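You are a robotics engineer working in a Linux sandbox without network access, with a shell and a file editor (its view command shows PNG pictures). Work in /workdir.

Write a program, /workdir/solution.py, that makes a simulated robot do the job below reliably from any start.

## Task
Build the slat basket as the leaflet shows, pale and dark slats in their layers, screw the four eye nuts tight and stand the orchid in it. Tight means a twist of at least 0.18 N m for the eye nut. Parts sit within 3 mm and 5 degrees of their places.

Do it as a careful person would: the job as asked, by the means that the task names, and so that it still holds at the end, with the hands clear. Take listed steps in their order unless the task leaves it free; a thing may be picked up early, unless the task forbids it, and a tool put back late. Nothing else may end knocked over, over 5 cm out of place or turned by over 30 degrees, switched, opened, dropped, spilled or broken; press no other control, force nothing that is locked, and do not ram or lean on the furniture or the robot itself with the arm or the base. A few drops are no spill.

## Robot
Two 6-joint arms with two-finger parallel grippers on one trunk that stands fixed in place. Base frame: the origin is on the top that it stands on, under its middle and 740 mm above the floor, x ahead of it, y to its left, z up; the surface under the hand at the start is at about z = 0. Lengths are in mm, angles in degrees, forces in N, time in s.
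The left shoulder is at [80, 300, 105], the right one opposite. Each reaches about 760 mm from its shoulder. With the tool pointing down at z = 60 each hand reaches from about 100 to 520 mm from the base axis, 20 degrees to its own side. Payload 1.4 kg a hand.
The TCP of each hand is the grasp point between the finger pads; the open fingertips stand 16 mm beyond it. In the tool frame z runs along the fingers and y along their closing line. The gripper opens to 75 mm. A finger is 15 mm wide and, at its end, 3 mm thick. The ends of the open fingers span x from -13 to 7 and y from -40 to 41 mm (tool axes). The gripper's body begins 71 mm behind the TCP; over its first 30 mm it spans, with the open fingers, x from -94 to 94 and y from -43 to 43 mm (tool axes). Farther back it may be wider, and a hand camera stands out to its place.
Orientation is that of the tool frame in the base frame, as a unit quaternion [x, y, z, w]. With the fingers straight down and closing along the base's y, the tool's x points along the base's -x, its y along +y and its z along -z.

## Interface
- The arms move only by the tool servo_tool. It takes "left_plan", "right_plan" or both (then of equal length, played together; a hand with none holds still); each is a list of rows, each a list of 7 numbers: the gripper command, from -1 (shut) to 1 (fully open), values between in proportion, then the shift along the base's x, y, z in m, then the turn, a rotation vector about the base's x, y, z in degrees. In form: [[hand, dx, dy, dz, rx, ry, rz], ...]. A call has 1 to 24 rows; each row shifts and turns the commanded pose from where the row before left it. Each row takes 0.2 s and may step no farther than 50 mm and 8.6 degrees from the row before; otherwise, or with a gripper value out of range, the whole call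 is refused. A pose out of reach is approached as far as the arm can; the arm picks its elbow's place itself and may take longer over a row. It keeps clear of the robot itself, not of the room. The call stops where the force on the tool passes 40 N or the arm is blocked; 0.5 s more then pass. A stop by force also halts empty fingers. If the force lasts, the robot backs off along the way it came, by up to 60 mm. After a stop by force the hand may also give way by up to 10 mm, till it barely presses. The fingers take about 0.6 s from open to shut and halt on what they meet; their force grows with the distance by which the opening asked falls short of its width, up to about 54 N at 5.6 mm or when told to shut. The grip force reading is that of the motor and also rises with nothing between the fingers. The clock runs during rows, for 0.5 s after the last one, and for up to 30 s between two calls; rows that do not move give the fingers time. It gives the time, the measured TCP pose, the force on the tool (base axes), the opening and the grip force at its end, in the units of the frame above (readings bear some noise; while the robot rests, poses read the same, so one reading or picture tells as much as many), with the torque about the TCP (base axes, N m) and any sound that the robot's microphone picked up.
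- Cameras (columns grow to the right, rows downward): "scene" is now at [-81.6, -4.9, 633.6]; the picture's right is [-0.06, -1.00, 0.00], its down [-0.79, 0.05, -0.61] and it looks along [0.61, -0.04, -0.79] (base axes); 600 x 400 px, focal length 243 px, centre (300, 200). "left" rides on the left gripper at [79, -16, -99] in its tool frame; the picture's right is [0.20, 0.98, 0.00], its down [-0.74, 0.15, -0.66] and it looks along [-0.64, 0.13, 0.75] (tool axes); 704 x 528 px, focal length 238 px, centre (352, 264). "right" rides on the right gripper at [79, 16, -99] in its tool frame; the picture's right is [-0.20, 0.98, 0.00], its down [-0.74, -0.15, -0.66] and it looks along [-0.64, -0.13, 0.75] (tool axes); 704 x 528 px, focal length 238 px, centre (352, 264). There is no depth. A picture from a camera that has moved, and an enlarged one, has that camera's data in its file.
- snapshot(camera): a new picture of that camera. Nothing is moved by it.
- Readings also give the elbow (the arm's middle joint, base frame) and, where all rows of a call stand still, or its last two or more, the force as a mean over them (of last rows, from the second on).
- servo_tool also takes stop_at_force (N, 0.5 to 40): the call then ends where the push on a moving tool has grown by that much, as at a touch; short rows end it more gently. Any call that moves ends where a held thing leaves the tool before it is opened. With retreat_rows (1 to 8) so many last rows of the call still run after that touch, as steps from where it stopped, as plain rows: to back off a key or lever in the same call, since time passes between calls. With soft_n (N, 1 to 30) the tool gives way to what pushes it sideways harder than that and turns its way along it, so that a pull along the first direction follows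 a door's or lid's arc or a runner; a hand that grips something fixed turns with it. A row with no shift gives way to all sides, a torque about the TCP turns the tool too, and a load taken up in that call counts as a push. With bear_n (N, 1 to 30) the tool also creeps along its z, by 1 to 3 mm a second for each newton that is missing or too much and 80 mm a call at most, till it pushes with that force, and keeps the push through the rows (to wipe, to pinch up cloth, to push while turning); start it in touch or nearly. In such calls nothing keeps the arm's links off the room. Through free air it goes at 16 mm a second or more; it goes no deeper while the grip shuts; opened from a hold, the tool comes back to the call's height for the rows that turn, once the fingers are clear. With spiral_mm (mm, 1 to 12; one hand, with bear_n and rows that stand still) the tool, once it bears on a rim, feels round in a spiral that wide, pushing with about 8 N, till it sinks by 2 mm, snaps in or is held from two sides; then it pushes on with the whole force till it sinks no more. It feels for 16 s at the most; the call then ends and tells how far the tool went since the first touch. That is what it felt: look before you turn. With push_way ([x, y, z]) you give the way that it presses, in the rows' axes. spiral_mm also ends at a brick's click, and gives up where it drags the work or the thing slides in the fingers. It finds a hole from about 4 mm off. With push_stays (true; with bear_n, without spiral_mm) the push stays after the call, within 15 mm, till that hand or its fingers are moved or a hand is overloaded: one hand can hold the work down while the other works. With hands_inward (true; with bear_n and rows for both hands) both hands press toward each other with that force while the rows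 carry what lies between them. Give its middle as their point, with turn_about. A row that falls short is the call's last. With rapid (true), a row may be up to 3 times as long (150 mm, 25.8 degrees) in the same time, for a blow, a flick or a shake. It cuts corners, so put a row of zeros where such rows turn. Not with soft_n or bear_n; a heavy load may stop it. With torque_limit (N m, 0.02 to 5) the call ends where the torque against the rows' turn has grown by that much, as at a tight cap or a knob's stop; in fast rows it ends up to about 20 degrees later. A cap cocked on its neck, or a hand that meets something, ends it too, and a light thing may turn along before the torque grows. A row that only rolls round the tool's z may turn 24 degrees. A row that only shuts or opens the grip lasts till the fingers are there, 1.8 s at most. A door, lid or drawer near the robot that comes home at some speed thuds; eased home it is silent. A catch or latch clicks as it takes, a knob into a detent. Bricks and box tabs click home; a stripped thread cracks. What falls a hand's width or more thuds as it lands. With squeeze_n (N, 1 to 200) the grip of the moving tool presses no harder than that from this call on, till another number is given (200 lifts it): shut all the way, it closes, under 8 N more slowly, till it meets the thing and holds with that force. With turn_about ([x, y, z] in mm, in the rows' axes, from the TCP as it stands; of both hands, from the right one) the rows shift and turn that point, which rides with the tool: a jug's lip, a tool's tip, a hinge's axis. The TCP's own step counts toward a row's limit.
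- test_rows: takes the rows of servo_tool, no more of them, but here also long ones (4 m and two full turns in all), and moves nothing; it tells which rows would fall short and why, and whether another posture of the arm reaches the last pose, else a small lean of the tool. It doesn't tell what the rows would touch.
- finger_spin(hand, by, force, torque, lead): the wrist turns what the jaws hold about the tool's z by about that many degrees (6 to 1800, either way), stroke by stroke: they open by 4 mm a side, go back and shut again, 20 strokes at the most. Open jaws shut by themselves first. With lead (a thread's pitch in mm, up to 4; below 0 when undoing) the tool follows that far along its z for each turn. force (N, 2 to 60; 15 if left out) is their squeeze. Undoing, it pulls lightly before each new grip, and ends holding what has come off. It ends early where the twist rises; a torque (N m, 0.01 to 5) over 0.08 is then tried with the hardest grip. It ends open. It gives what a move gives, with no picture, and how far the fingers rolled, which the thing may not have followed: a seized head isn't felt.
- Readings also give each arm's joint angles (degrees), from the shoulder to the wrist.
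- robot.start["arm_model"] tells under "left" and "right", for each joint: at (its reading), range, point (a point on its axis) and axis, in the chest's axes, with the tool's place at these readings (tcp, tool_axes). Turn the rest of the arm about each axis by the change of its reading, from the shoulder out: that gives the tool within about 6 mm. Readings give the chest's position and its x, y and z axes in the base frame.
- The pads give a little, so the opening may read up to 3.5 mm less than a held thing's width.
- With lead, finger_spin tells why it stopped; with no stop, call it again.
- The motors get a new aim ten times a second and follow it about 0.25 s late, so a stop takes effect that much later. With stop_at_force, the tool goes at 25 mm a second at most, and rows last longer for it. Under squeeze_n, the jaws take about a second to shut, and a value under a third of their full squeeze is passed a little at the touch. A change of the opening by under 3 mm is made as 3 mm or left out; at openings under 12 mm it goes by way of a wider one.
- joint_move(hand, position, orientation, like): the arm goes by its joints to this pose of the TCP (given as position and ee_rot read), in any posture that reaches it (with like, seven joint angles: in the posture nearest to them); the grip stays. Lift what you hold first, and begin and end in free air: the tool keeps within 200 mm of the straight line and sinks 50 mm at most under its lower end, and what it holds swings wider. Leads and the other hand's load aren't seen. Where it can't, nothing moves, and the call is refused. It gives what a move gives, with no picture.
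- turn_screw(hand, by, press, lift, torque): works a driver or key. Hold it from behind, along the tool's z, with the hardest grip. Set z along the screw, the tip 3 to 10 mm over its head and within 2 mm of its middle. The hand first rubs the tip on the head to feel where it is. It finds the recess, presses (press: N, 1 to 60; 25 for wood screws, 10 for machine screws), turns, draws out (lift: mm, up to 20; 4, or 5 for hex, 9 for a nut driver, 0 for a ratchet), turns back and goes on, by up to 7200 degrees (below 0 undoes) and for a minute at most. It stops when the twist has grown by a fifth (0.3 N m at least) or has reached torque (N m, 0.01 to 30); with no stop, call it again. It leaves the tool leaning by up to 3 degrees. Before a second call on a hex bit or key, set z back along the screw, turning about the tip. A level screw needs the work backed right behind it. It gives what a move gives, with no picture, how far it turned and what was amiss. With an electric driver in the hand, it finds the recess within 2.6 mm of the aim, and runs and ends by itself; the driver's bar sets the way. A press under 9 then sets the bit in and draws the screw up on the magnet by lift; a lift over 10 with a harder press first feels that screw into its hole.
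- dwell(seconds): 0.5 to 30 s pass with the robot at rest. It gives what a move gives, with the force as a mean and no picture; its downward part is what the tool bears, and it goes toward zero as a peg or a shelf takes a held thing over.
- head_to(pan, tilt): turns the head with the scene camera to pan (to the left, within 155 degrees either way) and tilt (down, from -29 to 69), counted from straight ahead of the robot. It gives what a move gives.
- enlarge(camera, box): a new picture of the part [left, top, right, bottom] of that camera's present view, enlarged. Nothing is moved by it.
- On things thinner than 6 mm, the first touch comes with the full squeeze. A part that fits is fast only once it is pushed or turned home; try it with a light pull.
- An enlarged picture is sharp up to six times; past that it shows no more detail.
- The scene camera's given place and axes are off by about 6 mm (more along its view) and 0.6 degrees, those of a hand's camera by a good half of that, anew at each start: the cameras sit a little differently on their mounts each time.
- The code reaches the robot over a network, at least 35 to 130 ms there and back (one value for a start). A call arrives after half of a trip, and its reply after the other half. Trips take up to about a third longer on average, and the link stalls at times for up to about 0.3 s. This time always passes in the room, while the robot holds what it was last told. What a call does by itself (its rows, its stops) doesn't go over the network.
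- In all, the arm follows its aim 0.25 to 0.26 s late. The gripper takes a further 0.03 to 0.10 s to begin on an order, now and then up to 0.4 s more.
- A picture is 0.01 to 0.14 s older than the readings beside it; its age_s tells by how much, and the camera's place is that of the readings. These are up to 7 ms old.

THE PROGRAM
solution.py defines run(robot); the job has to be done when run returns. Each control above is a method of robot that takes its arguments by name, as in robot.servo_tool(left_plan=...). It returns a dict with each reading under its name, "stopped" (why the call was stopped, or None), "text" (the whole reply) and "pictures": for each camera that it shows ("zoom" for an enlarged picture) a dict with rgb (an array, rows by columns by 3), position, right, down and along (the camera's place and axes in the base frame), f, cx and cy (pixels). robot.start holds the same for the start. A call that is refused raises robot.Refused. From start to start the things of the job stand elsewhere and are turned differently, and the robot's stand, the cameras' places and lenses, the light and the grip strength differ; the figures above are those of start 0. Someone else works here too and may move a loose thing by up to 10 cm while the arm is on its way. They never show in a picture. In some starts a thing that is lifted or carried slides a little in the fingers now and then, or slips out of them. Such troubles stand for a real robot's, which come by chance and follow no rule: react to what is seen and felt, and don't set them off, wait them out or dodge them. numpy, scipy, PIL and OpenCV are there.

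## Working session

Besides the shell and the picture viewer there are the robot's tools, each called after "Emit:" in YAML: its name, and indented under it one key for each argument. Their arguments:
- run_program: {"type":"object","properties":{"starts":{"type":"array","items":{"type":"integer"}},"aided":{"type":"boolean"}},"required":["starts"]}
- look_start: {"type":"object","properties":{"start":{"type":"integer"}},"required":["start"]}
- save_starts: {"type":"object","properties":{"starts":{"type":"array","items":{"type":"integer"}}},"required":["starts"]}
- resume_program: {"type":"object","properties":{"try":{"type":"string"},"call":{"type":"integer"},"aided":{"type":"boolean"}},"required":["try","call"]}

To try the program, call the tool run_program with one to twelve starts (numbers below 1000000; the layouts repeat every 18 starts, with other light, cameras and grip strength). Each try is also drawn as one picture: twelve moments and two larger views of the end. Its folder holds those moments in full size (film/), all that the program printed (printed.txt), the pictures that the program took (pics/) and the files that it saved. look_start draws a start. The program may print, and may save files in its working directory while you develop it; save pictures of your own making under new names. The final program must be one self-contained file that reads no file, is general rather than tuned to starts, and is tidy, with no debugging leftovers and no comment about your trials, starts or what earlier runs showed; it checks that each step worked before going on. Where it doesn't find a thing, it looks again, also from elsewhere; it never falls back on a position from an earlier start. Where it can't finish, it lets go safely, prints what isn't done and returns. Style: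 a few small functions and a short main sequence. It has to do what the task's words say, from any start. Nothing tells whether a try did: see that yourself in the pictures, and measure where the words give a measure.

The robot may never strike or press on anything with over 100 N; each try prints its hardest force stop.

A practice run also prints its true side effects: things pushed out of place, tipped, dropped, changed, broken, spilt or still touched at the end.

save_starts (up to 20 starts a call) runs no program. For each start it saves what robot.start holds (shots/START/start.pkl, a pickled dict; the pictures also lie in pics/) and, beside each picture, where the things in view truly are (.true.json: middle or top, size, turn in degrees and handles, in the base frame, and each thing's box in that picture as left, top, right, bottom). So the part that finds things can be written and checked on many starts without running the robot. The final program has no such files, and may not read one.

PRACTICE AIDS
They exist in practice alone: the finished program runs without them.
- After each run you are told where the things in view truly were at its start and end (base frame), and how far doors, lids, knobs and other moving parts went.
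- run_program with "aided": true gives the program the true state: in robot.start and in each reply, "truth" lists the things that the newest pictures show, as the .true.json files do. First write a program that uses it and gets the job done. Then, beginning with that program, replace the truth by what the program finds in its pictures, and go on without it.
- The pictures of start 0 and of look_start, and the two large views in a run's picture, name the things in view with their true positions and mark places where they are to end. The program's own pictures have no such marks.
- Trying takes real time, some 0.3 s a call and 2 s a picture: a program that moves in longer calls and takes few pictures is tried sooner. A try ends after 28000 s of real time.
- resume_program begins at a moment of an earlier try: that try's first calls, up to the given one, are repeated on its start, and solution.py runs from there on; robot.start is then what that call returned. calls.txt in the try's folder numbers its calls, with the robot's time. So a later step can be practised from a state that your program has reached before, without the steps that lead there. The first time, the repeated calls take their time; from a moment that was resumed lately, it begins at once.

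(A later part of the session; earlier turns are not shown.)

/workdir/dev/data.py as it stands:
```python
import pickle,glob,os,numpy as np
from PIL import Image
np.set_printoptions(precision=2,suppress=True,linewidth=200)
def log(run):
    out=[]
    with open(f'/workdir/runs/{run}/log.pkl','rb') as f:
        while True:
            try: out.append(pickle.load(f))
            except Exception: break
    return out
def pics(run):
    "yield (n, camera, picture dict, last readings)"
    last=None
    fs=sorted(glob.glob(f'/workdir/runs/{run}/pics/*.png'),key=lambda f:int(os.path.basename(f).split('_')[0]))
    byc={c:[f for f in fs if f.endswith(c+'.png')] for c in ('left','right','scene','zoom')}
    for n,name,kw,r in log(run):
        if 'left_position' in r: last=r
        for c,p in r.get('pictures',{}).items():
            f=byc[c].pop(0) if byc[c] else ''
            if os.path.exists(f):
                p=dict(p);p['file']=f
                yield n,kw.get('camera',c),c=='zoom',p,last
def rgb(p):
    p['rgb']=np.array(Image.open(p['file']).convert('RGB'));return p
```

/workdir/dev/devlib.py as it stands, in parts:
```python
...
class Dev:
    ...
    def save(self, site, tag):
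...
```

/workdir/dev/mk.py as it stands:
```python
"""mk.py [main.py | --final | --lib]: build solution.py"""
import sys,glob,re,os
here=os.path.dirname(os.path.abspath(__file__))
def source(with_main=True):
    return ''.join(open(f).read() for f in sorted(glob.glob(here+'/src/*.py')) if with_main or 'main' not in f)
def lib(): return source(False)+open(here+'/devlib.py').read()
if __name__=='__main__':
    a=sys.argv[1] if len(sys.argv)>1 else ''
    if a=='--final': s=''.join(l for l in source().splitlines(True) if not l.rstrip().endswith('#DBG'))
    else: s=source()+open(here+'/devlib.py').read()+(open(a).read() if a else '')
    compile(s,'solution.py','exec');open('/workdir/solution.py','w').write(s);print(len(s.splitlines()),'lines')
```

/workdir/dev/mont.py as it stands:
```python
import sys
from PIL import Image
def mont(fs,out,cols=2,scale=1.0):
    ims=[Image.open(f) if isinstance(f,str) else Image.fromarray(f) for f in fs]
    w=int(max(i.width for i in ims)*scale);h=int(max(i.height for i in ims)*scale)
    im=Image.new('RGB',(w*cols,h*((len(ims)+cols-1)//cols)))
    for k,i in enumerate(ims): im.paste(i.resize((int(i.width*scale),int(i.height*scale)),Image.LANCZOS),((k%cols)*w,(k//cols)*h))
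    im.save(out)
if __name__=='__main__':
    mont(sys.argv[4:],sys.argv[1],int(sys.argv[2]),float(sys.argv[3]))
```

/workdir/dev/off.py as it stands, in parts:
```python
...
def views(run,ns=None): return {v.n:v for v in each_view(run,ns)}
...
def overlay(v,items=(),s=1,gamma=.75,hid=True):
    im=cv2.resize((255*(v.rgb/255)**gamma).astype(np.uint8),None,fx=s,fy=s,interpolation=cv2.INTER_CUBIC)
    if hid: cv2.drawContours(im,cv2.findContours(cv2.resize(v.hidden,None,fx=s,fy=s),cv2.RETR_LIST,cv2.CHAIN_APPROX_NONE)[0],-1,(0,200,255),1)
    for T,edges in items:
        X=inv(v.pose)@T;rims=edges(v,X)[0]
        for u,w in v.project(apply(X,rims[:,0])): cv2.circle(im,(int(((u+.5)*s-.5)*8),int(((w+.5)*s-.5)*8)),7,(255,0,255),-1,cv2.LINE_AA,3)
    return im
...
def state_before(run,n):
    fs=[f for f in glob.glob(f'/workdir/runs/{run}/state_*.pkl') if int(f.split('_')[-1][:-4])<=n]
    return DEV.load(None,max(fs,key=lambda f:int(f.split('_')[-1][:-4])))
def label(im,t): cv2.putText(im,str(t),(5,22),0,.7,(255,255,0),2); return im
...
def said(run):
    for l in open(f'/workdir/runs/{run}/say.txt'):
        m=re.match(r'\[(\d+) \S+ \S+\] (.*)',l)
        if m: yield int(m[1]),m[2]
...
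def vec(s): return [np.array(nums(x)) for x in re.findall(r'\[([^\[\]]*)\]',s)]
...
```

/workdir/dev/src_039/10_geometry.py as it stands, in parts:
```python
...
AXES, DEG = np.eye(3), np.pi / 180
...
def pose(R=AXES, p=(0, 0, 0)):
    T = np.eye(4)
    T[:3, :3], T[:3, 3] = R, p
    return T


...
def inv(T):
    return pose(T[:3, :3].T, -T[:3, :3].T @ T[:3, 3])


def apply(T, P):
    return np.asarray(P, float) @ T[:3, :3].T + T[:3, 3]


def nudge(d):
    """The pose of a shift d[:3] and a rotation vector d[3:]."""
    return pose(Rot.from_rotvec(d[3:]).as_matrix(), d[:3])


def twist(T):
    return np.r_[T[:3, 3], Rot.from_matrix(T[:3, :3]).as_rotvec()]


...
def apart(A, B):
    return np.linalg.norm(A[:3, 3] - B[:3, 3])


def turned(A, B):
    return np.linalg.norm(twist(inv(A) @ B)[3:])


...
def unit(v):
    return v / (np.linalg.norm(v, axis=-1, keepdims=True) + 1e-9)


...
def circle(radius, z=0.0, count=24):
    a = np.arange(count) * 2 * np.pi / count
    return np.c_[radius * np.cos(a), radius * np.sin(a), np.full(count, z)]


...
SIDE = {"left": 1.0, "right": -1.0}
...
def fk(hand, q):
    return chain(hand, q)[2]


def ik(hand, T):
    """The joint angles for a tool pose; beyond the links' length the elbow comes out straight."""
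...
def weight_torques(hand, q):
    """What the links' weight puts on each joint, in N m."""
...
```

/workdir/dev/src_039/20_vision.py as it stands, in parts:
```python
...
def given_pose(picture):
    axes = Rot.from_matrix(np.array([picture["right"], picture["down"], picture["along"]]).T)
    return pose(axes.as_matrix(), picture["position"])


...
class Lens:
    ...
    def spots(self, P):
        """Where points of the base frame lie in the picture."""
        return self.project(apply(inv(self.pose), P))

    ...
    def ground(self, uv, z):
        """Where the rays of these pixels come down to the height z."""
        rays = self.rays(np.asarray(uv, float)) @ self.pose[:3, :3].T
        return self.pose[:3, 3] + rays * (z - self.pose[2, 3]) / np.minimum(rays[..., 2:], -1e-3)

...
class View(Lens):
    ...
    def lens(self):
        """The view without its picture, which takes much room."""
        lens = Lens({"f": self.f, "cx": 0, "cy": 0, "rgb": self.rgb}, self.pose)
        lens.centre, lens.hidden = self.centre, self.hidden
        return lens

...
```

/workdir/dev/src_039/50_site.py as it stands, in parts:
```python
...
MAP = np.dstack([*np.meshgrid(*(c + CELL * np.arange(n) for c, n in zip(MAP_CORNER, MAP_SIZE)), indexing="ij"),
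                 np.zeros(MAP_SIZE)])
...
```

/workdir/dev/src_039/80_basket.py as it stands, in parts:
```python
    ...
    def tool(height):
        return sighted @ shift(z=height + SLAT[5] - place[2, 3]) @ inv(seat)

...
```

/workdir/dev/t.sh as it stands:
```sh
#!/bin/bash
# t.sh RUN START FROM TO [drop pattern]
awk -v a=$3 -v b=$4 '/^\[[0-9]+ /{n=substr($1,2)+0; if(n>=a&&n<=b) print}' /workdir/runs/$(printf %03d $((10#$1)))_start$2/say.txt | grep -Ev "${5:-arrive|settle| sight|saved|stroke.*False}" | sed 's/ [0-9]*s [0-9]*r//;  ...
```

```bash
cd /workdir/dev; W=170 ./t.sh 39 110 527 591; echo; W=170 ./t.sh 39 115 791 815;  W=170 ./t.sh 39 115 972 1032; echo; W=170 ./t.sh 39 112 1101 1150
```

```text
[527] DONE lay slat 13
[527] move orchid right 0.23 [ 501.52 -504.89] [ 348.16 -353.99    0.  ] [-4.37 74.56] 30.01 50.5 False
[531]   seen [('orchid', [503.0, -506.0], 0.93), ('dark slat', [606.0, -542.0], 0.86), ('eye nut', [438.0, -636.0], 0.65)]
[531]  confirm True 0.98 [ 1.45 -1.06 -0.18] -0.01
[531] move orchid right 0.25 [ 502.97 -505.95] [ 348.16 -353.99    0.  ] [-4.37 74.56] 29.96 50.5 False
[534]   seen [('orchid', [502.0, -507.0], 0.95), ('eye nut', [439.0, -637.0], 0.76), ('dark slat', [607.0, -542.0], 0.28)]
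[534]  confirm True 0.98 [-0.72 -0.79 -0.11] -0.12
[540]  pick right [ 0.11  0.18 -1.69] 51.5
[542]  held 0.74 47 [ 6.06 -5.46  0.6  -2.87  0.97  0.04]
[548] move dark slat right 4.88 [ 606.2  -541.78] [ 299.87 -473.51    7.  ] [-5.31 12.93] 39.98 17.2 False
[552]   seen [('dark slat', [587.0, -503.0], 0.4)]
[552] move dark slat right 7.38 [ 606.2  -541.78] [ 299.87 -473.51    7.  ] [-5.31 12.93] 39.98 17.2 False
[552] RESYNC 10.9 0.37
[554]   seen [('dark slat', [612.0, -544.0], 0.89)]
[554]  confirm True 0.89 [ 6.36 -2.32  0.47] 7.2
[561]  pick right [ 0.75 -0.3  -1.13] 16.8
[563]  held 0.99 221 [ 1.65  0.23  1.34  0.63 -0.77  0.59]
[563] RESYNC 16.23 0.95
[569] move dark slat right 0.43 [ 299.87 -473.51] [387.61 -87.08 112.8 ] [-1.17 13.73] 26.0 17.2 True
[572]   seen [('dark slat', [300.0, -473.0], 0.91), ('orchid', [341.0, -357.0], 0.82), ('eye nut', [207.0, -562.0], 0.75)]
[572]  confirm True 0.91 [-0.6   0.76 -0.07] 6.93
[577]  pick right [-0.53 -0.26 -1.02] 17.0
[579]  held 1.0 229 [ 0.13  0.12  0.48  0.7  -0.49  0.03]
[581]  held 1.0 218 [-0.    0.06  0.07  0.03 -0.05  0.04]
[587]  probe [0. 0.] 1.03 [0.1 0.5 0.4] [-0.18  0.06  1.31 -0.19  0.1   0.74]
[588]  held 0.98 224 [-0.05 -0.05 -0.13  0.08  0.15 -0.09]
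[589]  down 0.0 [ 0.47 -0.38  0.23] [0.6 1.7 1. ]
[591] DONE lay slat 14
[591] move eye nut right 1.41 [ 206.86 -561.68] [ 128.32 -598.15   25.  ] [0.   3.18] 45.0 27.0 False

[791] DONE screw on eye nut 2
[791] move eye nut left 2.49 [501.52  46.96] [383.97 372.54   5.3 ] [ 1.37 -0.37] 25.0 27.0 False
[795]   seen [('eye nut', [506.0, 46.0], 0.7)]
[795]  confirm True 0.75 [ 4.81 -0.78  0.  ] 5.3
[800]  pick left [-0.98  0.17  0.03] 29.3
[802] move eye nut right 3.19 [ 571.46 -206.04] [263.35   9.21   5.3 ] [-1.98  0.72] 32.0 27.0 False
[806]   seen [('eye nut', [573.0, -205.0], 0.74)]
[806]  confirm True 0.74 [1.51 0.65 0.  ] 5.3
[813]  pick right [-0.26 -1.42  0.56] 29.3
[815] move eye nut right 3.56 [506.33  46.19] [301.72  37.09   5.3 ] [0.   2.67] 40.0 27.0 False
[972] DONE screw on eye nut 3
[972] move eye nut right 4.19 [ 572.97 -205.38] [263.35   9.21   5.3 ] [-1.98  0.72] 32.0 27.0 False
[976]   seen [('eye nut', [555.0, -199.0], 0.67)]
[976]  confirm True 0.67 [-17.51   5.97   0.  ] 5.3
[976] move eye nut right 5.21 [ 555.46 -199.42] [321.01  14.11   5.3 ] [-3.12  2.9 ] 46.0 27.0 False
[976] RESYNC 13.4 0.38
[978]   seen []
[978] TROUBLE no eye nut was found
[979] RESYNC 11.61 1.14
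[1026] move eye nut right 3.99 [ 572.   -210.78] [247.45  34.65   5.3 ] [-2.75 -8.56] 25.0 39.5 False
[1028]   seen [('eye nut', [576.0, -208.0], 0.7)]
[1028]  confirm True 0.7 [3.83 2.63 0.  ] 5.3

[1101] DONE screw on eye nut 3
[1101] move eye nut right 5.48 [ 609.29 -461.48] [ 340.46 -433.76    5.3 ] [  3.17 -17.01] 46.83 18.0 False
[1105]   seen [('eye nut', [612.0, -462.0], 0.55)]
[1105] move eye nut right 7.19 [ 609.29 -461.48] [ 340.46 -433.76    5.3 ] [2.65 1.97] 40.0 27.0 False
[1107]   seen [('eye nut', [613.0, -461.0], 0.69)]
[1107]  confirm True 0.7 [ 3.91 -0.    0.  ] 5.3
[1107] move eye nut right 10.61 [ 613.2  -461.48] [ 356.66 -393.66    5.3 ] [  3.17 -17.01] 46.83 18.0 False
[1109]   seen []
[1109]  confirm False 0.7 [0. 0. 0.] 5.3
[1114]  pick right [ 0.22 -1.22  8.03] 0.0
[1116] move eye nut right 13.27 [ 613.2  -461.48] [ 340.46 -433.76    5.3 ] [  5.41 -17.61] 49.25 18.0 False
[1119]   seen [('eye nut', [614.0, -459.0], 0.49)]
[1119]  confirm True 0.49 [1.11 2.94 0.  ] 5.3
[1119] move orchid right 1.23 [ 560.64 -593.  ] [ 356.66 -393.66    0.  ] [-5.36 73.53] 42.0 50.5 False
[1123]   seen [('orchid', [563.0, -595.0], 0.94)]
[1123]  confirm True 0.96 [ 2.5  -2.27 -0.59] -0.37
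[1130]  pick right [ 1.14 -1.18 -0.04] 50.4
[1132]  held 1.0 48 [-0.57 -0.06  0.27  0.02 -0.94 -0.  ]
[1132] RESYNC 12.5 2.29
[1139] move eye nut right 9.09 [ 614.31 -458.55] [ 292.21 -505.29    5.3 ] [3.12 2.9 ] 46.0 27.0 False
[1140] RESYNC 11.89 1.45
[1143]   seen [('eye nut', [613.0, -462.0], 0.62)]
[1143]  confirm True 0.62 [-1.2  -3.47  0.  ] 5.3
[1148]  pick right [0.93 0.71 0.92] 28.8
```

```bash
cd /workdir/dev; cat > /tmp/a.py <<'E'
import sys; sys.path.insert(0,'/workdir/dev')
from off import *
ims=[]
for run,ns,P in (('039_start115',[976,978,1028],[574,-208,5]),('039_start112',[1105,1109,1119],[613,-461,5]),('039_start110',[552,554],[440,-636,5])):
    for n,v in views(run,ns).items():
        im=overlay(v); u=v.spots(np.array(P,float)); cv2.circle(im,(int(u[0]),int(u[1])),25,(255,0,255),1)
        print(run,n,v.pose[:3,3].round(),u.round()); ims.append(label(im[:400],n))
ims.append(ims[0]*0)
Image.fromarray(np.vstack([np.hstack(ims[i:i+3]) for i in (0,3,6)])).save('/tmp/m.png')
E
python3 /tmp/a.py
```

```text
039_start115 976 [ 481. -113.  129.] [326. 152.]
039_start115 978 [439. -98.  70.] [356. 194.]
039_start115 1028 [ 451. -249.  145.] [348. 158.]
039_start112 1105 [ 509. -548.   87.] [340. 132.]
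039_start112 1109 [ 516. -552.   86.] [344. 132.]
039_start112 1119 [ 511. -550.   79.] [356. 138.]
039_start110 552 [ 540. -427.   92.] [ 19. 201.]
039_start110 554 [ 539. -428.   72.] [ 21. 233.]
```

View /tmp/m.png

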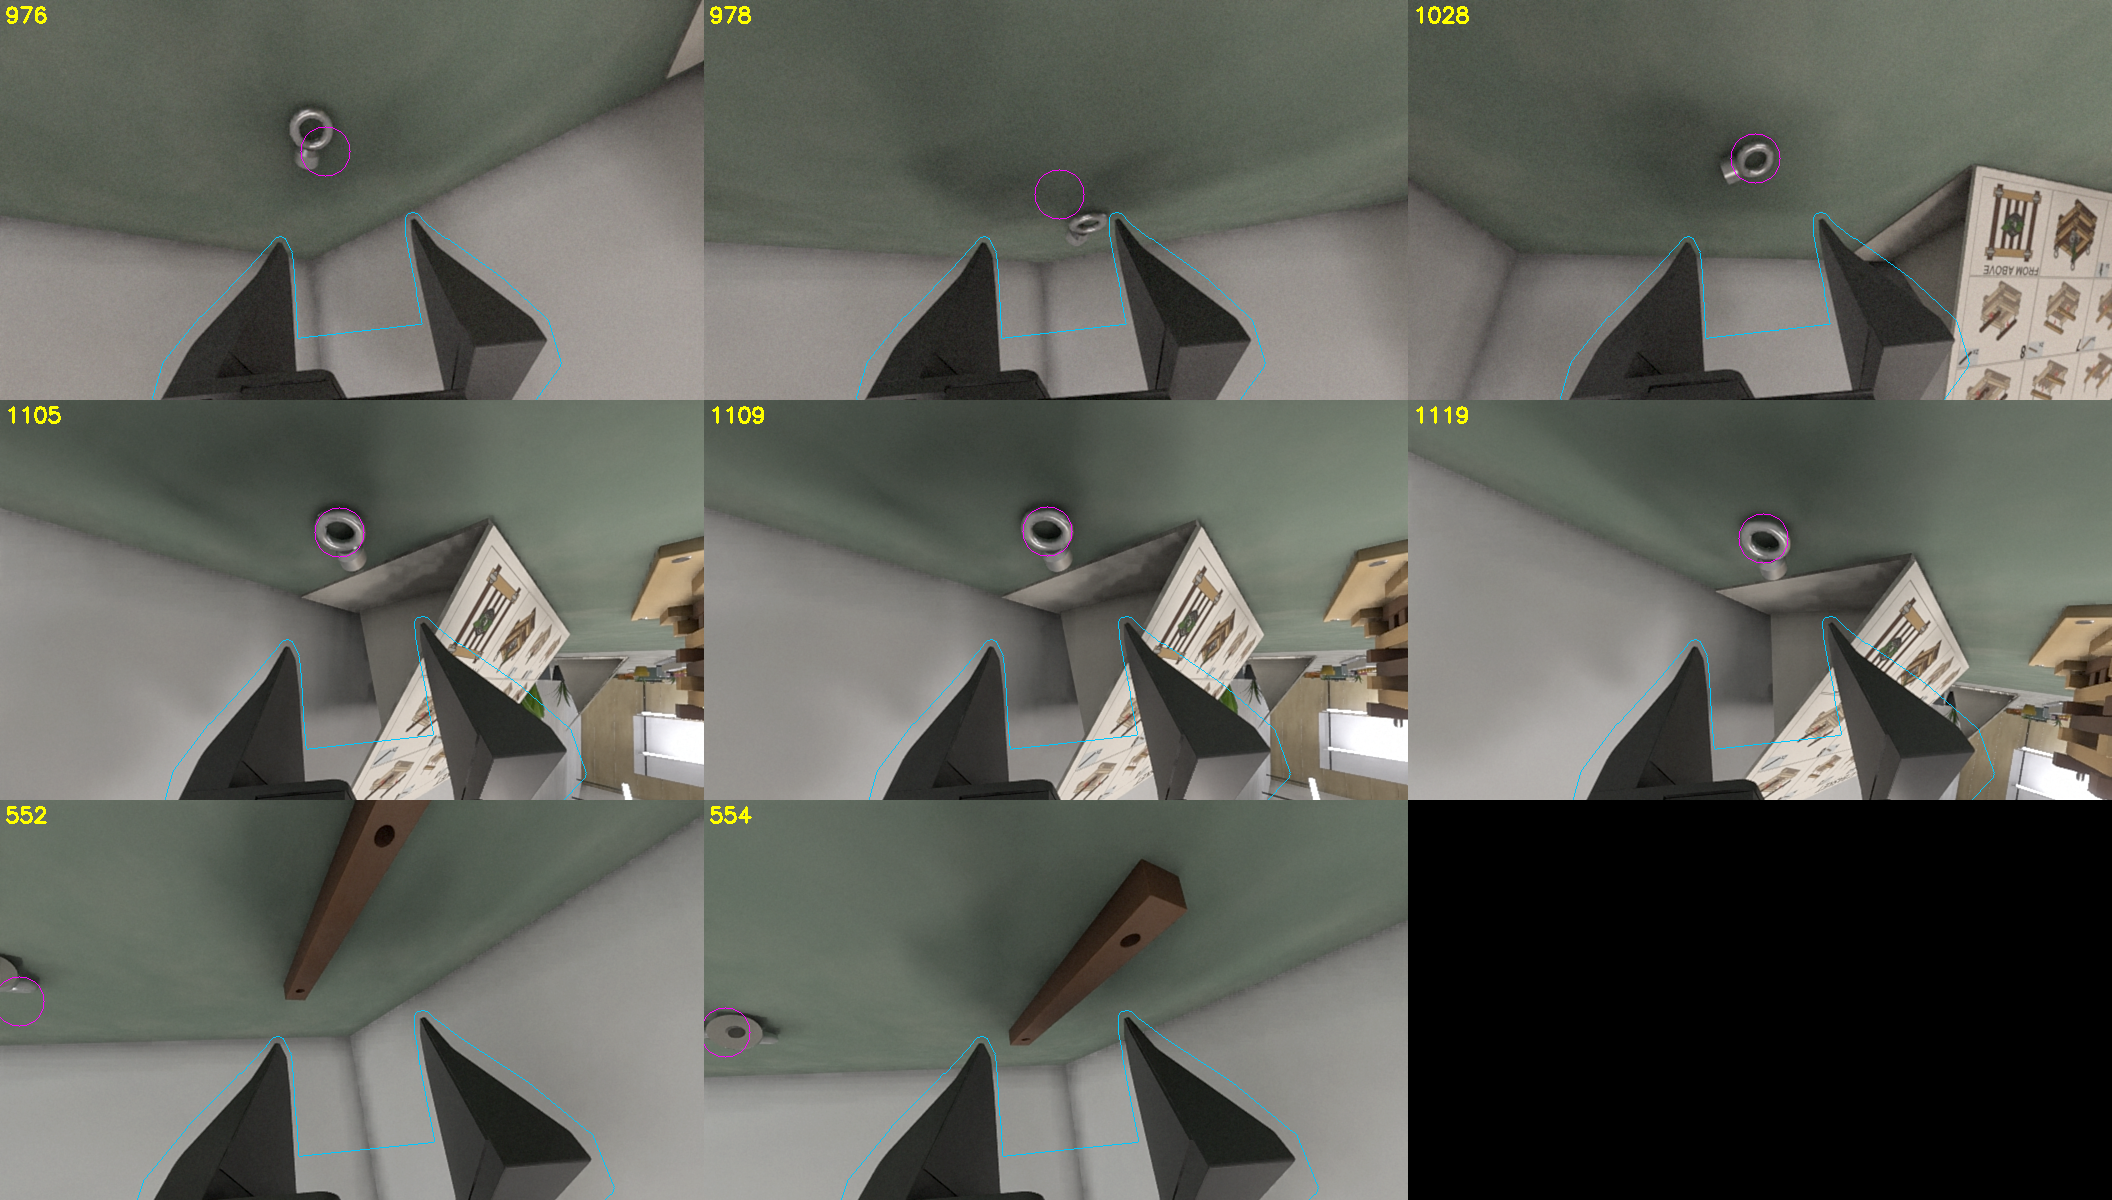

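```bash
cd /workdir/dev; cat > /tmp/a.py <<'E'
import sys; sys.path.insert(0,'/workdir/dev')
from off import *
run='039_start115'
V=views(run,[806,976,978,1028])
for n,uv in ((976,(310,128)),(978,(1087-704,223)),(1028,(1756-1408,159))): print(n,V[n].ground(np.array(uv,float),5.3).round())
site=state_before(run,972); arm=site.arms[1]; print(arm.errors[:18].round(2)); print(arm.errors[18:24]/[1,1,1,DEG,DEG,DEG], site.arms[0].errors[:6].round(2))
for n,v in V.items(): print(n,(arm.ik(v.tool)/DEG).round(),v.tool[:3,3].round(),weight_torques('right',arm.ik(v.tool)).round(2))
for n,name,kw,r in log(run):
    if 974<=n<=979 and 'time' in r: print(n,name,r['time'],r.get('right_position'),{c:p.get('age_s') for c,p in r['pictures'].items()},len(kw.get('right_plan',[])), r.get('right_joint angles'))
E
python3 /tmp/a.py; grep "cal right\|find_jig" ../runs/039_start115/say.txt | cut -c1-120
```

```text
976 [ 554. -199.    5.]
978 [ 671. -252.    5.]
1028 [ 574. -208.    5.]
[ 0.16  0.33 -0.01 -7.09  1.38 -2.7   0.    0.04  0.03  0.32  0.65  0.    0.    0.   -0.    0.13  0.03  0.01]
[-23.18   2.45   1.61  -0.36  -0.78   0.  ] [-0.17  0.35 -0.56  4.25 -0.42  1.76]
806 [ 15.  49.  48.  60. 113.  43.] [ 561. -198.   79.] [-0.   11.64  5.36  0.44 -0.14 -0.  ]
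976 [ 15.  54.  39.  66. 113.  44.] [ 570. -196.   86.] [-0.   11.97  5.29  0.43 -0.14 -0.  ]
978 [ 21.  36.  80.  36. 126.  45.] [ 532. -186.   55.] [-0.   10.26  5.37  0.54 -0.22  0.  ]
1028 [  7.  51.  43.  62.  82. -15.] [ 564. -219.   89.] [-0.   11.75  5.35  0.48  0.05 -0.  ]
974 servo_tool 1969.0 [262.5, -291.9, 224.3] {} 3 [0.7, -13.8, 0.0, 92.6, 86.9, 89.0, 3.4]
975 servo_tool 1972.2 [566.7, -201.6, 78.6] {} 13 [14.5, 53.0, 0.0, 38.3, 72.5, 111.6, 46.7]
977 servo_tool 1980.2 [532.1, -193.4, 44.9] {} 5 [20.7, 35.5, 0.0, 80.0, 42.5, 124.4, 48.2]
979 servo_tool 1982.8 [515.9, -182.9, 91.6] {} 9 [22.7, 32.9, 0.0, 73.0, 54.6, 125.1, 50.7]
[10 14s 12r] find_jig left 25 0.87 452 [387.31 186.53   8.64]
[47 60s 62r] find_jig right 25 0.7 311 [357.14 177.07 -28.11]
[51 65s 69r]   cal right 0.7 225 [ 9.23 -1.03  1.39  0.31  0.05 -0.03]
[54 68s 74r]   cal right 0.65 279 [ 4.68 -3.07  5.28  0.18  0.2  -0.43]
[57 72s 78r]   cal right 0.76 332 [-2.99  0.8  -1.81  0.15  0.01  0.38]
[60 76s 82r]   cal right 0.69 317 [-4.07 -0.8  -2.27 -0.13  0.24  0.26]
[63 80s 86r]   cal right 0.69 309 [-2.74 -2.75 -4.63 -0.94 -0.06  0.41]
[66 84s 90r]   cal right 0.83 352 [-2.37 -0.39 -0.44  0.1   0.35  0.13]
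[69 86s 94r]   cal right 0.56 152 [-1.22 -2.32  1.87  0.64  0.28 -0.14]
[72 89s 98r]   cal right 0.71 351 [-1.64  2.81  1.16  0.34  0.15  0.15]
[75 92s 102r]   cal right 0.76 401 [-1.01 -1.41 -0.59 -0.01  0.33 -0.17]
[78 94s 107r]   cal right 0.76 338 [ 3.15 -2.24  0.91 -0.29 -0.32 -0.23]
[81 96s 110r]   cal right 0.79 317 [-0.5   0.21 -1.51 -0.09  0.18  0.03]
```

```bash
cd /workdir/dev; cat > /tmp/a.py <<'E'
import sys; sys.path.insert(0,'/workdir/dev')
from off import *
run='039_start115'
V=views(run,[806,976,978,1028])
site=state_before(run,972)
cnt=max(cv2.findContours(np.uint8(site.bench|site.feet),cv2.RETR_EXTERNAL,cv2.CHAIN_APPROX_NONE)[0],key=len)[:,0]
P=MAP[cnt[:,1],cnt[:,0]]
ims=[]
for n,v in V.items():
    im=overlay(v); ok=apply(inv(v.pose),P)[:,2]>20
    for u in v.spots(P[ok]): 
        if abs(u).max()<2000: cv2.circle(im,(int(u[0]),int(u[1])),1,(255,0,255),-1)
    ims.append(label(im[:400],n))
Image.fromarray(np.vstack([np.hstack(ims[:2]),np.hstack(ims[2:])])).save('/tmp/m.png')
for n,name,kw,r in log(run):
    if 975<=n<=979: print(n,name,r.get('text','')[:700] if n in(977,978) else '',{c:(p.get('age_s'),np.round(p['position'])) for c,p in r.get('pictures',{}).items()},kw.get('right_plan') if n==977 else '')
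E
python3 /tmp/a.py
```

```text
975 servo_tool  {} 
976 snapshot  {'right': (0.045, array([ 485., -119.,  131.]))} 
976 note:view  {} 
977 servo_tool time: 1980.2
left_position: [213.7, 482.2, 228.6]
left_ee_rot: [-0.398, 0.892, 0.098, 0.192]
left_contact_force: [1.2, 0.7, 2.1]
left_ft_torque: [0.01, 0.0, -0.01]
left_width: 42.0
left_grasp_force: 0.1
left_joint angles: [-49.0, -15.7, 0.0, 94.6, 76.3, 90.9, -1.1]
left_elbow: [25.8, 260.7, 359.1]
right_position: [532.1, -193.4, 44.9]
right_ee_rot: [0.278, 0.897, -0.136, 0.315]
right_contact_force: [-3.3, -1.5, -2.6]
right_ft_torque: [0.02, -0.04, 0.03]
right_width: 74.9
right_grasp_force: 0.0
right_joint angles: [20.7, 35.5, 0.0, 80.0, 42.5, 124.4, 48.2]
right_elbow: [221.9, -239.0, 320.1]
right joints allow a turn about the tool's z of: [70.0, -170.0]
chest position: [-0.1, -0.0, 105.1]
ch {} [[1.0, -0.0025, 0.004, -0.0029, -2.37, -2.79, 0.22], [1.0, -0.005900000000000001, 0.0028, -0.0035, -2.21, -2.79, 0.12], [1.0, -0.0092, 0.0016, -0.004200000000000001, -2.08, -2.84, 0.04], [1.0, -0.0125, 0.0001, -0.004900000000000001, -1.98, -2.93, -0.04], [1.0, 0.0, -0.0, -0.0, 0.0, 0.0, -0.0]]
978 snapshot taken {'right': (0.013, array([ 441., -106.,   68.]))} 
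978 note:view  {} 
979 servo_tool  {} 
```

View /tmp/m.png

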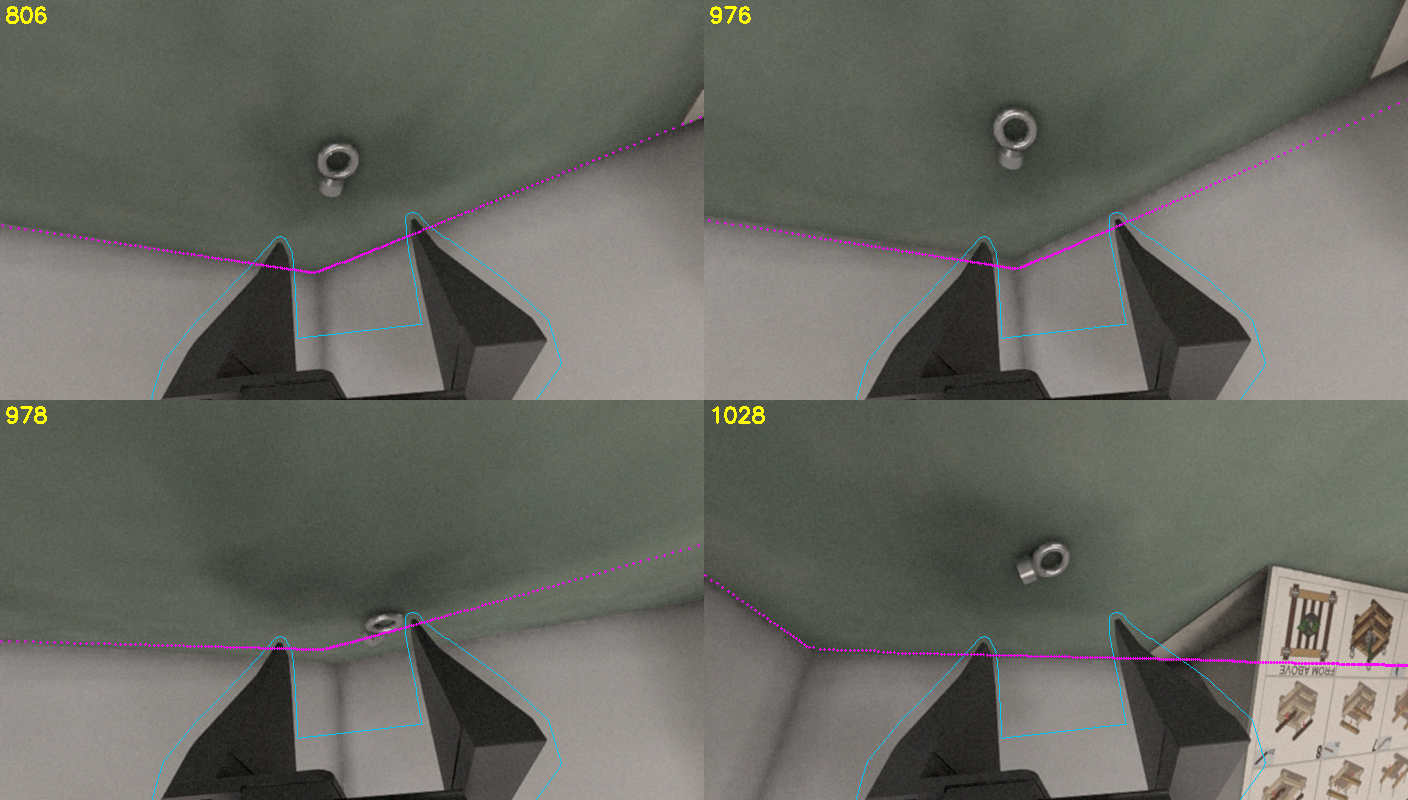

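```bash
cd /workdir/dev; cat > /tmp/a.py <<'E'
import sys; sys.path.insert(0,'/workdir/dev')
from off import *
rows=[]
for d in sorted(glob.glob('/workdir/runs/039_start*')):
    run=os.path.basename(d); L=log(run); st=L[0][3]
    rd=lambda r,h: pose(Rot.from_quat(r[h+'_ee_rot']).as_matrix(),r[h+'_position'])
    mount={h:inv(rd(st,h))@given_pose(st['pictures'][h]) for h in SIDE}
    for n,name,kw,r in L:
        if 'left_position' in r: last=r; lastkw=kw
        if name in('snapshot','enlarge') and kw['camera'] in SIDE:
            h=kw['camera']; p=list(r['pictures'].values())[0]
            A=rd(last,h)@mount[h]; B=given_pose(p)
            rows.append((apart(A,B),turned(A,B)/DEG,run,n,name,p.get('age_s'),np.round(last[h+'_joint angles']).tolist(),len(lastkw.get(h+'_plan',[]))))
d=np.array([r[:2] for r in rows]); print(len(d),np.percentile(d,[50,90,97,99,99.7],axis=0).T)
for r in sorted(rows,key=lambda r:-r[0])[:25]: print(round(r[0],1),round(r[1],1),*r[2:])
print([k for k in L[5][3]], [list(r) for n,name,kw,r in L if name=='snapshot'][0])
E
python3 /tmp/a.py | cut -c1-260
```

```text
2611 [[0.66 1.25 1.5  1.7  1.85]
 [0.11 0.19 0.26 0.31 0.37]]
2.5 0.6 039_start110 365 snapshot 0.096 [41.0, 54.0, 0.0, 40.0, 69.0, 67.0, -44.0] 16
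2.2 0.1 039_start123 450 snapshot 0.043 [31.0, -8.0, 0.0, 104.0, 74.0, 73.0, -56.0] 6
2.1 0.2 039_start121 489 snapshot 0.041 [-60.0, 26.0, 0.0, 85.0, 65.0, 113.0, 84.0] 17
2.0 0.1 039_start119 31 enlarge 0.022 [47.0, 10.0, 0.0, 61.0, 84.0, 76.0, -20.0] 13
2.0 0.1 039_start123 712 enlarge 0.031 [39.0, -4.0, 0.0, 100.0, 68.0, 70.0, -46.0] 10
1.9 0.1 039_start123 448 snapshot 0.024 [31.0, -8.0, 0.0, 101.0, 77.0, 73.0, -56.0] 14
1.9 0.2 039_start113 54 enlarge 0.032 [-18.0, -7.0, 0.0, 97.0, 64.0, 56.0, -47.0] 11
1.9 0.1 039_start108 671 snapshot 0.017 [42.0, 9.0, 0.0, 83.0, 68.0, 73.0, -49.0] 8
1.9 0.1 039_start123 447 enlarge 0.044 [31.0, -8.0, 0.0, 101.0, 77.0, 73.0, -56.0] 14
1.8 0.2 039_start108 676 enlarge 0.019 [42.0, 10.0, 0.0, 85.0, 66.0, 72.0, -48.0] 10
1.8 0.3 039_start112 625 enlarge 0.035 [-76.0, 7.0, 0.0, 61.0, 79.0, 91.0, 2.0] 6
1.8 0.1 039_start121 496 enlarge 0.03 [-60.0, 28.0, 0.0, 84.0, 65.0, 113.0, 85.0] 9
1.8 0.1 039_start123 326 enlarge 0.034 [31.0, -9.0, 0.0, 110.0, 69.0, 73.0, -56.0] 14
1.8 0.2 039_start112 377 snapshot 0.02 [78.0, 34.0, 0.0, 71.0, 69.0, 70.0, -78.0] 21
1.8 0.1 039_start123 323 snapshot 0.023 [31.0, -9.0, 0.0, 105.0, 74.0, 73.0, -56.0] 6
1.8 0.1 039_start119 62 enlarge 0.023 [53.0, -10.0, 0.0, 98.0, 78.0, 91.0, -57.0] 21
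1.8 0.1 039_start119 63 enlarge 0.043 [53.0, -10.0, 0.0, 98.0, 78.0, 91.0, -57.0] 21
1.8 0.2 039_start112 949 snapshot 0.031 [-12.0, 40.0, 0.0, 60.0, 79.0, 102.0, 94.0] 18
1.8 0.1 039_start119 65 enlarge 0.023 [13.0, -9.0, 0.0, 102.0, 59.0, 76.0, -49.0] 10
1.8 0.1 039_start119 66 enlarge 0.033 [13.0, -9.0, 0.0, 102.0, 59.0, 76.0, -49.0] 10
1.7 0.1 039_start123 469 enlarge 0.041 [-45.0, 38.0, 0.0, 69.0, 62.0, 106.0, 51.0] 9
1.7 0.1 039_start123 1061 enlarge 0.034 [28.0, 17.0, 0.0, 77.0, 69.0, 71.0, -45.0] 10
1.7 0.1 039_start121 319 enlarge 0.015 [18.0, -3.0, 0.0, 97.0, 78.0, 73.0, -70.0] 5
1.7 0.1 039_start121 320 snapshot 0.04 [18.0, -3.0, 0.0, 97.0, 78.0, 73.0, -70.0] 5
1.7 0.1 039_start123 127 enlarge 0.019 [-100.0, 8.0, 0.0, 60.0, 82.0, 90.0, 1.0] 6
['stopped', 'text', 'time', 'left_position', 'left_ee_rot', 'left_contact_force', 'left_ft_torque', 'left_width', 'left_grasp_force', 'left_joint angles', 'left_elbow', 'right_position', 'right_ee_rot', 'right_contact_force', 'right_ft_torque', 'right_width', 
```

```bash
cd /workdir/dev; cat > /tmp/a.py <<'E'
import sys; sys.path.insert(0,'/workdir/dev')
from off import *
rows=[]
for d in sorted(glob.glob('/workdir/runs/039_start*')):
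    run=os.path.basename(d); L=log(run); st=L[0][3]
    rd=lambda r,h: pose(Rot.from_quat(r[h+'_ee_rot']).as_matrix(),r[h+'_position'])
    mount={h:inv(rd(st,h))@given_pose(st['pictures'][h]) for h in SIDE}
    for n,name,kw,r in L:
        if name=='servo_tool': last=r; lastkw=kw
        if name in('snapshot','enlarge') and kw['camera'] in SIDE:
            h=kw['camera']; p=list(r['pictures'].values())[0]
            A=rd(last,h)@mount[h]; B=given_pose(p)
            rows.append((apart(A,B),turned(A,B)/DEG,run,n,name,p.get('age_s'),np.round(last[h+'_joint angles']).tolist(),len(lastkw.get(h+'_plan',[])),'left_position' in r))
d=np.array([r[:2] for r in rows]); print(len(d),np.percentile(d,[50,90,97,99,99.7],axis=0).T)
for r in sorted(rows,key=lambda r:-r[0])[:12]: print(round(r[0],1),round(r[1],1),*r[2:])
for r in rows:
    if r[2]=='039_start115' and r[3] in (806,976,978,1028): print(round(r[0],1),round(r[1],1),*r[2:])
E
python3 /tmp/a.py | cut -c1-260
```

```text
2611 [[0.66 1.25 1.5  1.7  1.85]
 [0.11 0.19 0.26 0.31 0.37]]
2.5 0.6 039_start110 365 snapshot 0.096 [41.0, 54.0, 0.0, 40.0, 69.0, 67.0, -44.0] 16 False
2.2 0.1 039_start123 450 snapshot 0.043 [31.0, -8.0, 0.0, 104.0, 74.0, 73.0, -56.0] 6 False
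2.1 0.2 039_start121 489 snapshot 0.041 [-60.0, 26.0, 0.0, 85.0, 65.0, 113.0, 84.0] 17 False
2.0 0.1 039_start119 31 enlarge 0.022 [47.0, 10.0, 0.0, 61.0, 84.0, 76.0, -20.0] 13 False
2.0 0.1 039_start123 712 enlarge 0.031 [39.0, -4.0, 0.0, 100.0, 68.0, 70.0, -46.0] 10 False
1.9 0.1 039_start123 448 snapshot 0.024 [31.0, -8.0, 0.0, 101.0, 77.0, 73.0, -56.0] 14 False
1.9 0.2 039_start113 54 enlarge 0.032 [-18.0, -7.0, 0.0, 97.0, 64.0, 56.0, -47.0] 11 False
1.9 0.1 039_start108 671 snapshot 0.017 [42.0, 9.0, 0.0, 83.0, 68.0, 73.0, -49.0] 8 False
1.9 0.1 039_start123 447 enlarge 0.044 [31.0, -8.0, 0.0, 101.0, 77.0, 73.0, -56.0] 14 False
1.8 0.2 039_start108 676 enlarge 0.019 [42.0, 10.0, 0.0, 85.0, 66.0, 72.0, -48.0] 10 False
1.8 0.3 039_start112 625 enlarge 0.035 [-76.0, 7.0, 0.0, 61.0, 79.0, 91.0, 2.0] 6 False
1.8 0.1 039_start121 496 enlarge 0.03 [-60.0, 28.0, 0.0, 84.0, 65.0, 113.0, 85.0] 9 False
0.9 0.1 039_start115 806 snapshot 0.033 [14.0, 48.0, 0.0, 48.0, 67.0, 111.0, 46.0] 13 False
1.3 0.2 039_start115 976 snapshot 0.045 [14.0, 53.0, 0.0, 38.0, 72.0, 112.0, 47.0] 13 False
1.1 0.3 039_start115 978 snapshot 0.013 [21.0, 36.0, 0.0, 80.0, 42.0, 124.0, 48.0] 5 False
0.3 0.1 039_start115 1028 snapshot 0.027 [7.0, 50.0, 0.0, 43.0, 69.0, 80.0, -13.0] 16 False
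```

```bash
cd /workdir/dev; cat > /tmp/a.py <<'E'
import sys; sys.path.insert(0,'/workdir/dev')
from off import *
from scipy.optimize import least_squares
run='039_start115'
V=views(run,[806,976,978,1028]); site=state_before(run,972); arm=site.arms[1]
v=V[806]; corner=v.ground(np.array([320,272.]),0); left=v.ground(np.array([0,228.]),0); right=v.ground(np.array([680,128.]),0); print(corner,left,right)
obs={976:dict(nut=(310,128),corner=(318,262),left=(0,215),right=(668,78)),978:dict(nut=(383,223),corner=(337,260),left=(0,250),right=(700,199))}
def res(T,o,v):
    L=v.lens(); L.pose=T@arm.camera
    def line(a,b,p):
        a,b=L.spots(a),L.spots(b); n=unit((b-a)[::-1]*[1,-1]); return n@(np.array(p)-a)
    return np.r_[L.spots(np.array([574,-208,5.3]))-o['nut'],L.spots(corner)-o['corner'],line(corner,left,o['left']),line(corner,right,o['right'])]
for n,o in obs.items():
    q=arm.ik(V[n].tool); print(n,res(V[n].tool,o,V[n]).round())
    for J in [(0,),(1,),(2,),(3,),(4,),(5,),(1,2),(1,2,3)]:
        r=least_squares(lambda d:res(arm.fk(q+DEG*d@np.eye(6)[list(J)]),o,V[n]),np.zeros(len(J))); print('  ',J,r.x.round(1),r.fun.round(),(arm.fk(q+DEG*r.x@np.eye(6)[list(J)])-V[n].tool)[:3,3].round())
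for n,name,kw,r in log(run):
    if name=='servo_tool' and (n in (805,975,977,979,980,1027)): print(n,r['time'],r['right_position'],r['right_joint angles'],r['right_contact_force'],len(kw['right_plan']),np.sum(kw['right_plan'],0)[1:4]*1000)
E
python3 /tmp/a.py | cut -c1-260
```

```text
[ 747.92 -434.65    0.  ] [ 410.32 -450.02    0.  ] [752.02 -20.33   0.  ]
976 [16. 24.  1.  6. -7. 36.]
   (0,) [-1.3] [25. 11.  8.  4. -4. 32.] [  2. -12.   0.]
   (1,) [-2.1] [ 8.  1. -3. -6.  4.  1.] [ 0.  0. 19.]
   (2,) [-2.5] [-2.  3. -6. -4. -4.  1.] [ 7.  2. 14.]
   (3,) [-2.9] [ -7.  13.  -8.   1. -17.   8.] [11.  3.  4.]
   (4,) [1.5] [20. 16.  4.  1.  1. 37.] [ 1. -4.  1.]
   (5,) [2.9] [ 10.  26.   5.   7. -21.  22.] [1. 2. 0.]
   (1, 2) [-0.8 -1.6] [ 2.  2. -5. -5. -1.  0.] [ 5.  1. 16.]
   (1, 2, 3) [ 0.4 -4.   1.4] [ 1.  2. -5. -5.  0.  1.] [ 6.  2. 16.]
978 [-27. -28.  -9. -11.   7. -51.]
   (0,) [-0.2] [-26. -29.  -8. -11.   8. -51.] [ 0. -1.  0.]
   (1,) [2.8] [-18.   5.  -5.   4.  -7.  -3.] [ -3.  -1. -24.]
   (2,) [3.5] [-2.  1.  2.  2.  2. -1.] [-16.  -6. -20.]
   (3,) [5.1] [  0. -13.   4.  -2.  25.  -7.] [-18.  -7.  -6.]
   (4,) [-1.7] [-32. -22. -12.  -5.  -1. -50.] [-1.  5. -2.]
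   (5,) [-4.3] [-23. -28. -15. -13.  29. -29.] [-2. -3.  0.]
   (1, 2) [-0.1  3.6] [-2.  1.  2.  2.  2. -1.] [-16.  -6. -20.]
   (1, 2, 3) [-0.4  4.3 -0.6] [-1.  1.  3.  2.  1. -1.] [-17.  -7. -20.]
805 1581.5 [558.6, -203.2, 71.9] [14.5, 48.5, 0.0, 48.1, 66.9, 111.3, 45.8] [-1.0, -0.8, 1.3] 13 [ 300.5   92.  -154.1]
975 1972.2 [566.7, -201.6, 78.6] [14.5, 53.0, 0.0, 38.3, 72.5, 111.6, 46.7] [4.4, 0.7, 2.2] 13 [ 302.2   92.8 -154. ]
977 1980.2 [532.1, -193.4, 44.9] [20.7, 35.5, 0.0, 80.0, 42.5, 124.4, 48.2] [-3.3, -1.5, -2.6] 5 [-30.1   8.5 -15.5]
979 1982.8 [515.9, -182.9, 91.6] [22.7, 32.9, 0.0, 73.0, 54.6, 125.1, 50.7] [-1.0, -2.0, -1.1] 9 [-18.3   8.3  39.7]
980 1986.2 [258.7, -292.9, 227.0] [0.1, -14.9, 0.0, 92.8, 87.1, 88.6, 3.3] [1.0, 0.1, 1.4] 14 [-261.5 -111.5  132.2]
1027 2093.9 [558.3, -220.3, 83.4] [7.1, 49.7, 0.0, 42.9, 68.9, 80.5, -12.7] [-1.5, -0.7, 0.8] 16 [ 354.6 -207.7 -204.1]
```

```bash
cd /workdir/dev; cat > /tmp/a.py <<'E'
import sys; sys.path.insert(0,'/workdir/dev')
from off import *
from scipy.optimize import least_squares
rd=lambda r,h: pose(Rot.from_quat(r[h+'_ee_rot']).as_matrix(),r[h+'_position'])
for run in ('039_start115','039_start123','039_start110'):
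    L=log(run); st=L[0][3]
    for hand in SIDE:
        pairs=[]
        for n,name,kw,r in L:
            if name=='servo_tool': last=r
            if name in('snapshot','enlarge') and kw['camera']==hand: pairs.append((rd(last,hand),given_pose(list(r['pictures'].values())[0]),n))
        M=inv(rd(st,hand))@given_pose(st['pictures'][hand])
        f=lambda x: np.array([twist(inv(nudge(x[:6])@A@M@nudge(x[6:]))@B)/[1,1,1,DEG,DEG,DEG] for A,B,n in pairs])
        r=least_squares(lambda x:(f(x)*[1,1,1,5,5,5]).ravel(),np.zeros(12)); e=f(r.x)
        print(run,hand,len(pairs),'raw',f(np.zeros(12)).std(0),'fit',e.std(0),r.x[:3],r.x[6:9],[(pairs[k][2],e[k].round(1).tolist()) for k in np.argsort(-np.abs(e[:,:3]).max(1))[:1]])
E
python3 /tmp/a.py | cut -c1-260
```

```text
039_start115 left 189 raw [0.37 0.21 0.24 0.06 0.06 0.04] fit [0.2  0.19 0.19 0.06 0.06 0.04] [ 0.22 -0.28  0.95] [ 0.21 -0.81  0.44] [(160, [-0.4, -0.7, 1.0, 0.4, 0.2, -0.0])]
039_start115 right 48 raw [0.36 0.27 0.27 0.05 0.06 0.06] fit [0.28 0.25 0.18 0.05 0.06 0.06] [ 0.54  0.11 -0.5 ] [ 0.46  0.16 -0.67] [(978, [-0.8, -0.6, -0.4, 0.1, -0.1, -0.2])]
039_start123 left 48 raw [0.44 0.21 0.39 0.07 0.06 0.04] fit [0.17 0.2  0.15 0.05 0.05 0.04] [ 0.38 -0.67  1.05] [ 0.64 -0.98  0.58] [(94, [-0.0, 0.4, -0.2, 0.1, 0.0, 0.0])]
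039_start123 right 164 raw [0.58 0.26 0.35 0.06 0.05 0.05] fit [0.19 0.2  0.17 0.05 0.05 0.05] [ 0.86 -0.23 -0.88] [-0.27 -0.42 -0.92] [(450, [-0.4, -0.3, -0.6, -0.0, -0.0, 0.0])]
039_start110 left 92 raw [0.34 0.27 0.29 0.07 0.06 0.07] fit [0.26 0.25 0.18 0.06 0.06 0.05] [0.08 0.39 0.61] [-0.36 -0.31  0.66] [(86, [-0.8, -0.4, 0.2, -0.1, -0.2, 0.1])]
039_start110 right 149 raw [0.46 0.31 0.29 0.07 0.06 0.07] fit [0.22 0.29 0.21 0.07 0.06 0.06] [-0.34  0.07 -0.59] [-0.03  0.13  0.14] [(365, [0.2, -2.3, -0.1, 0.5, 0.1, 0.3])]
```

```bash
cd /workdir/dev; cat > /tmp/a.py <<'E'
import sys; sys.path.insert(0,'/workdir/dev')
from off import *
rd=lambda r,h: pose(Rot.from_quat(r[h+'_ee_rot']).as_matrix(),r[h+'_position'])
rows=[]
for d in sorted(glob.glob('/workdir/runs/03[89]_start*')):
    run=os.path.basename(d)
    try: L=log(run); S=list(said(run))
    except Exception: continue
    calls={n:(kw,r) for n,name,kw,r in L if name=='servo_tool'}
    for k,(n,l) in enumerate(S):
        if l.startswith('move'): mv=l
        if l.startswith(' confirm True') and n-1 in calls:
            kw,r=calls[n-1]; h=[h for h in SIDE if h+'_plan' in kw][0]; plan_=kw[h+'_plan']
            T=rd(r,h); qs=[ik(h,T)]
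            for row in plan_[::-1][:4]:
                T=pose(Rot.from_rotvec(np.array(row[4:])*DEG).as_matrix().T@T[:3,:3],T[:3,3]-1000*np.array(row[1:4])); qs.append(ik(h,T))
            sp=np.abs(np.diff(qs,axis=0)).max(0)/DEG
            rows.append((np.linalg.norm(vec(l)[0][:2]),sp[2],sp[1],sp[0],qs[0][2]/DEG,run,n,mv[5:16]))
A=np.array([r[:5] for r in rows]); print(len(A))
for lo,hi in ((0,2),(2,4),(4,6),(6,8),(8,10),(10,20)):
    m=(A[:,1]>=lo)&(A[:,1]<hi); print(lo,hi,m.sum(),np.percentile(A[m,0],[50,90,100]) if m.any() else '')
for r in sorted(rows,key=lambda r:-r[0])[:30]: print(np.round(r[:5],1),*r[5:])
E
python3 /tmp/a.py | cut -c1-260
```

```text
Traceback (most recent call last):
  File "/tmp/a.py", line 18, in <module>
    rows.append((np.linalg.norm(vec(l)[0][:2]),sp[2],sp[1],sp[0],qs[0][2]/DEG,run,n,mv[5:16]))
                                                                                    ^^
NameError: name 'mv' is not defined
```

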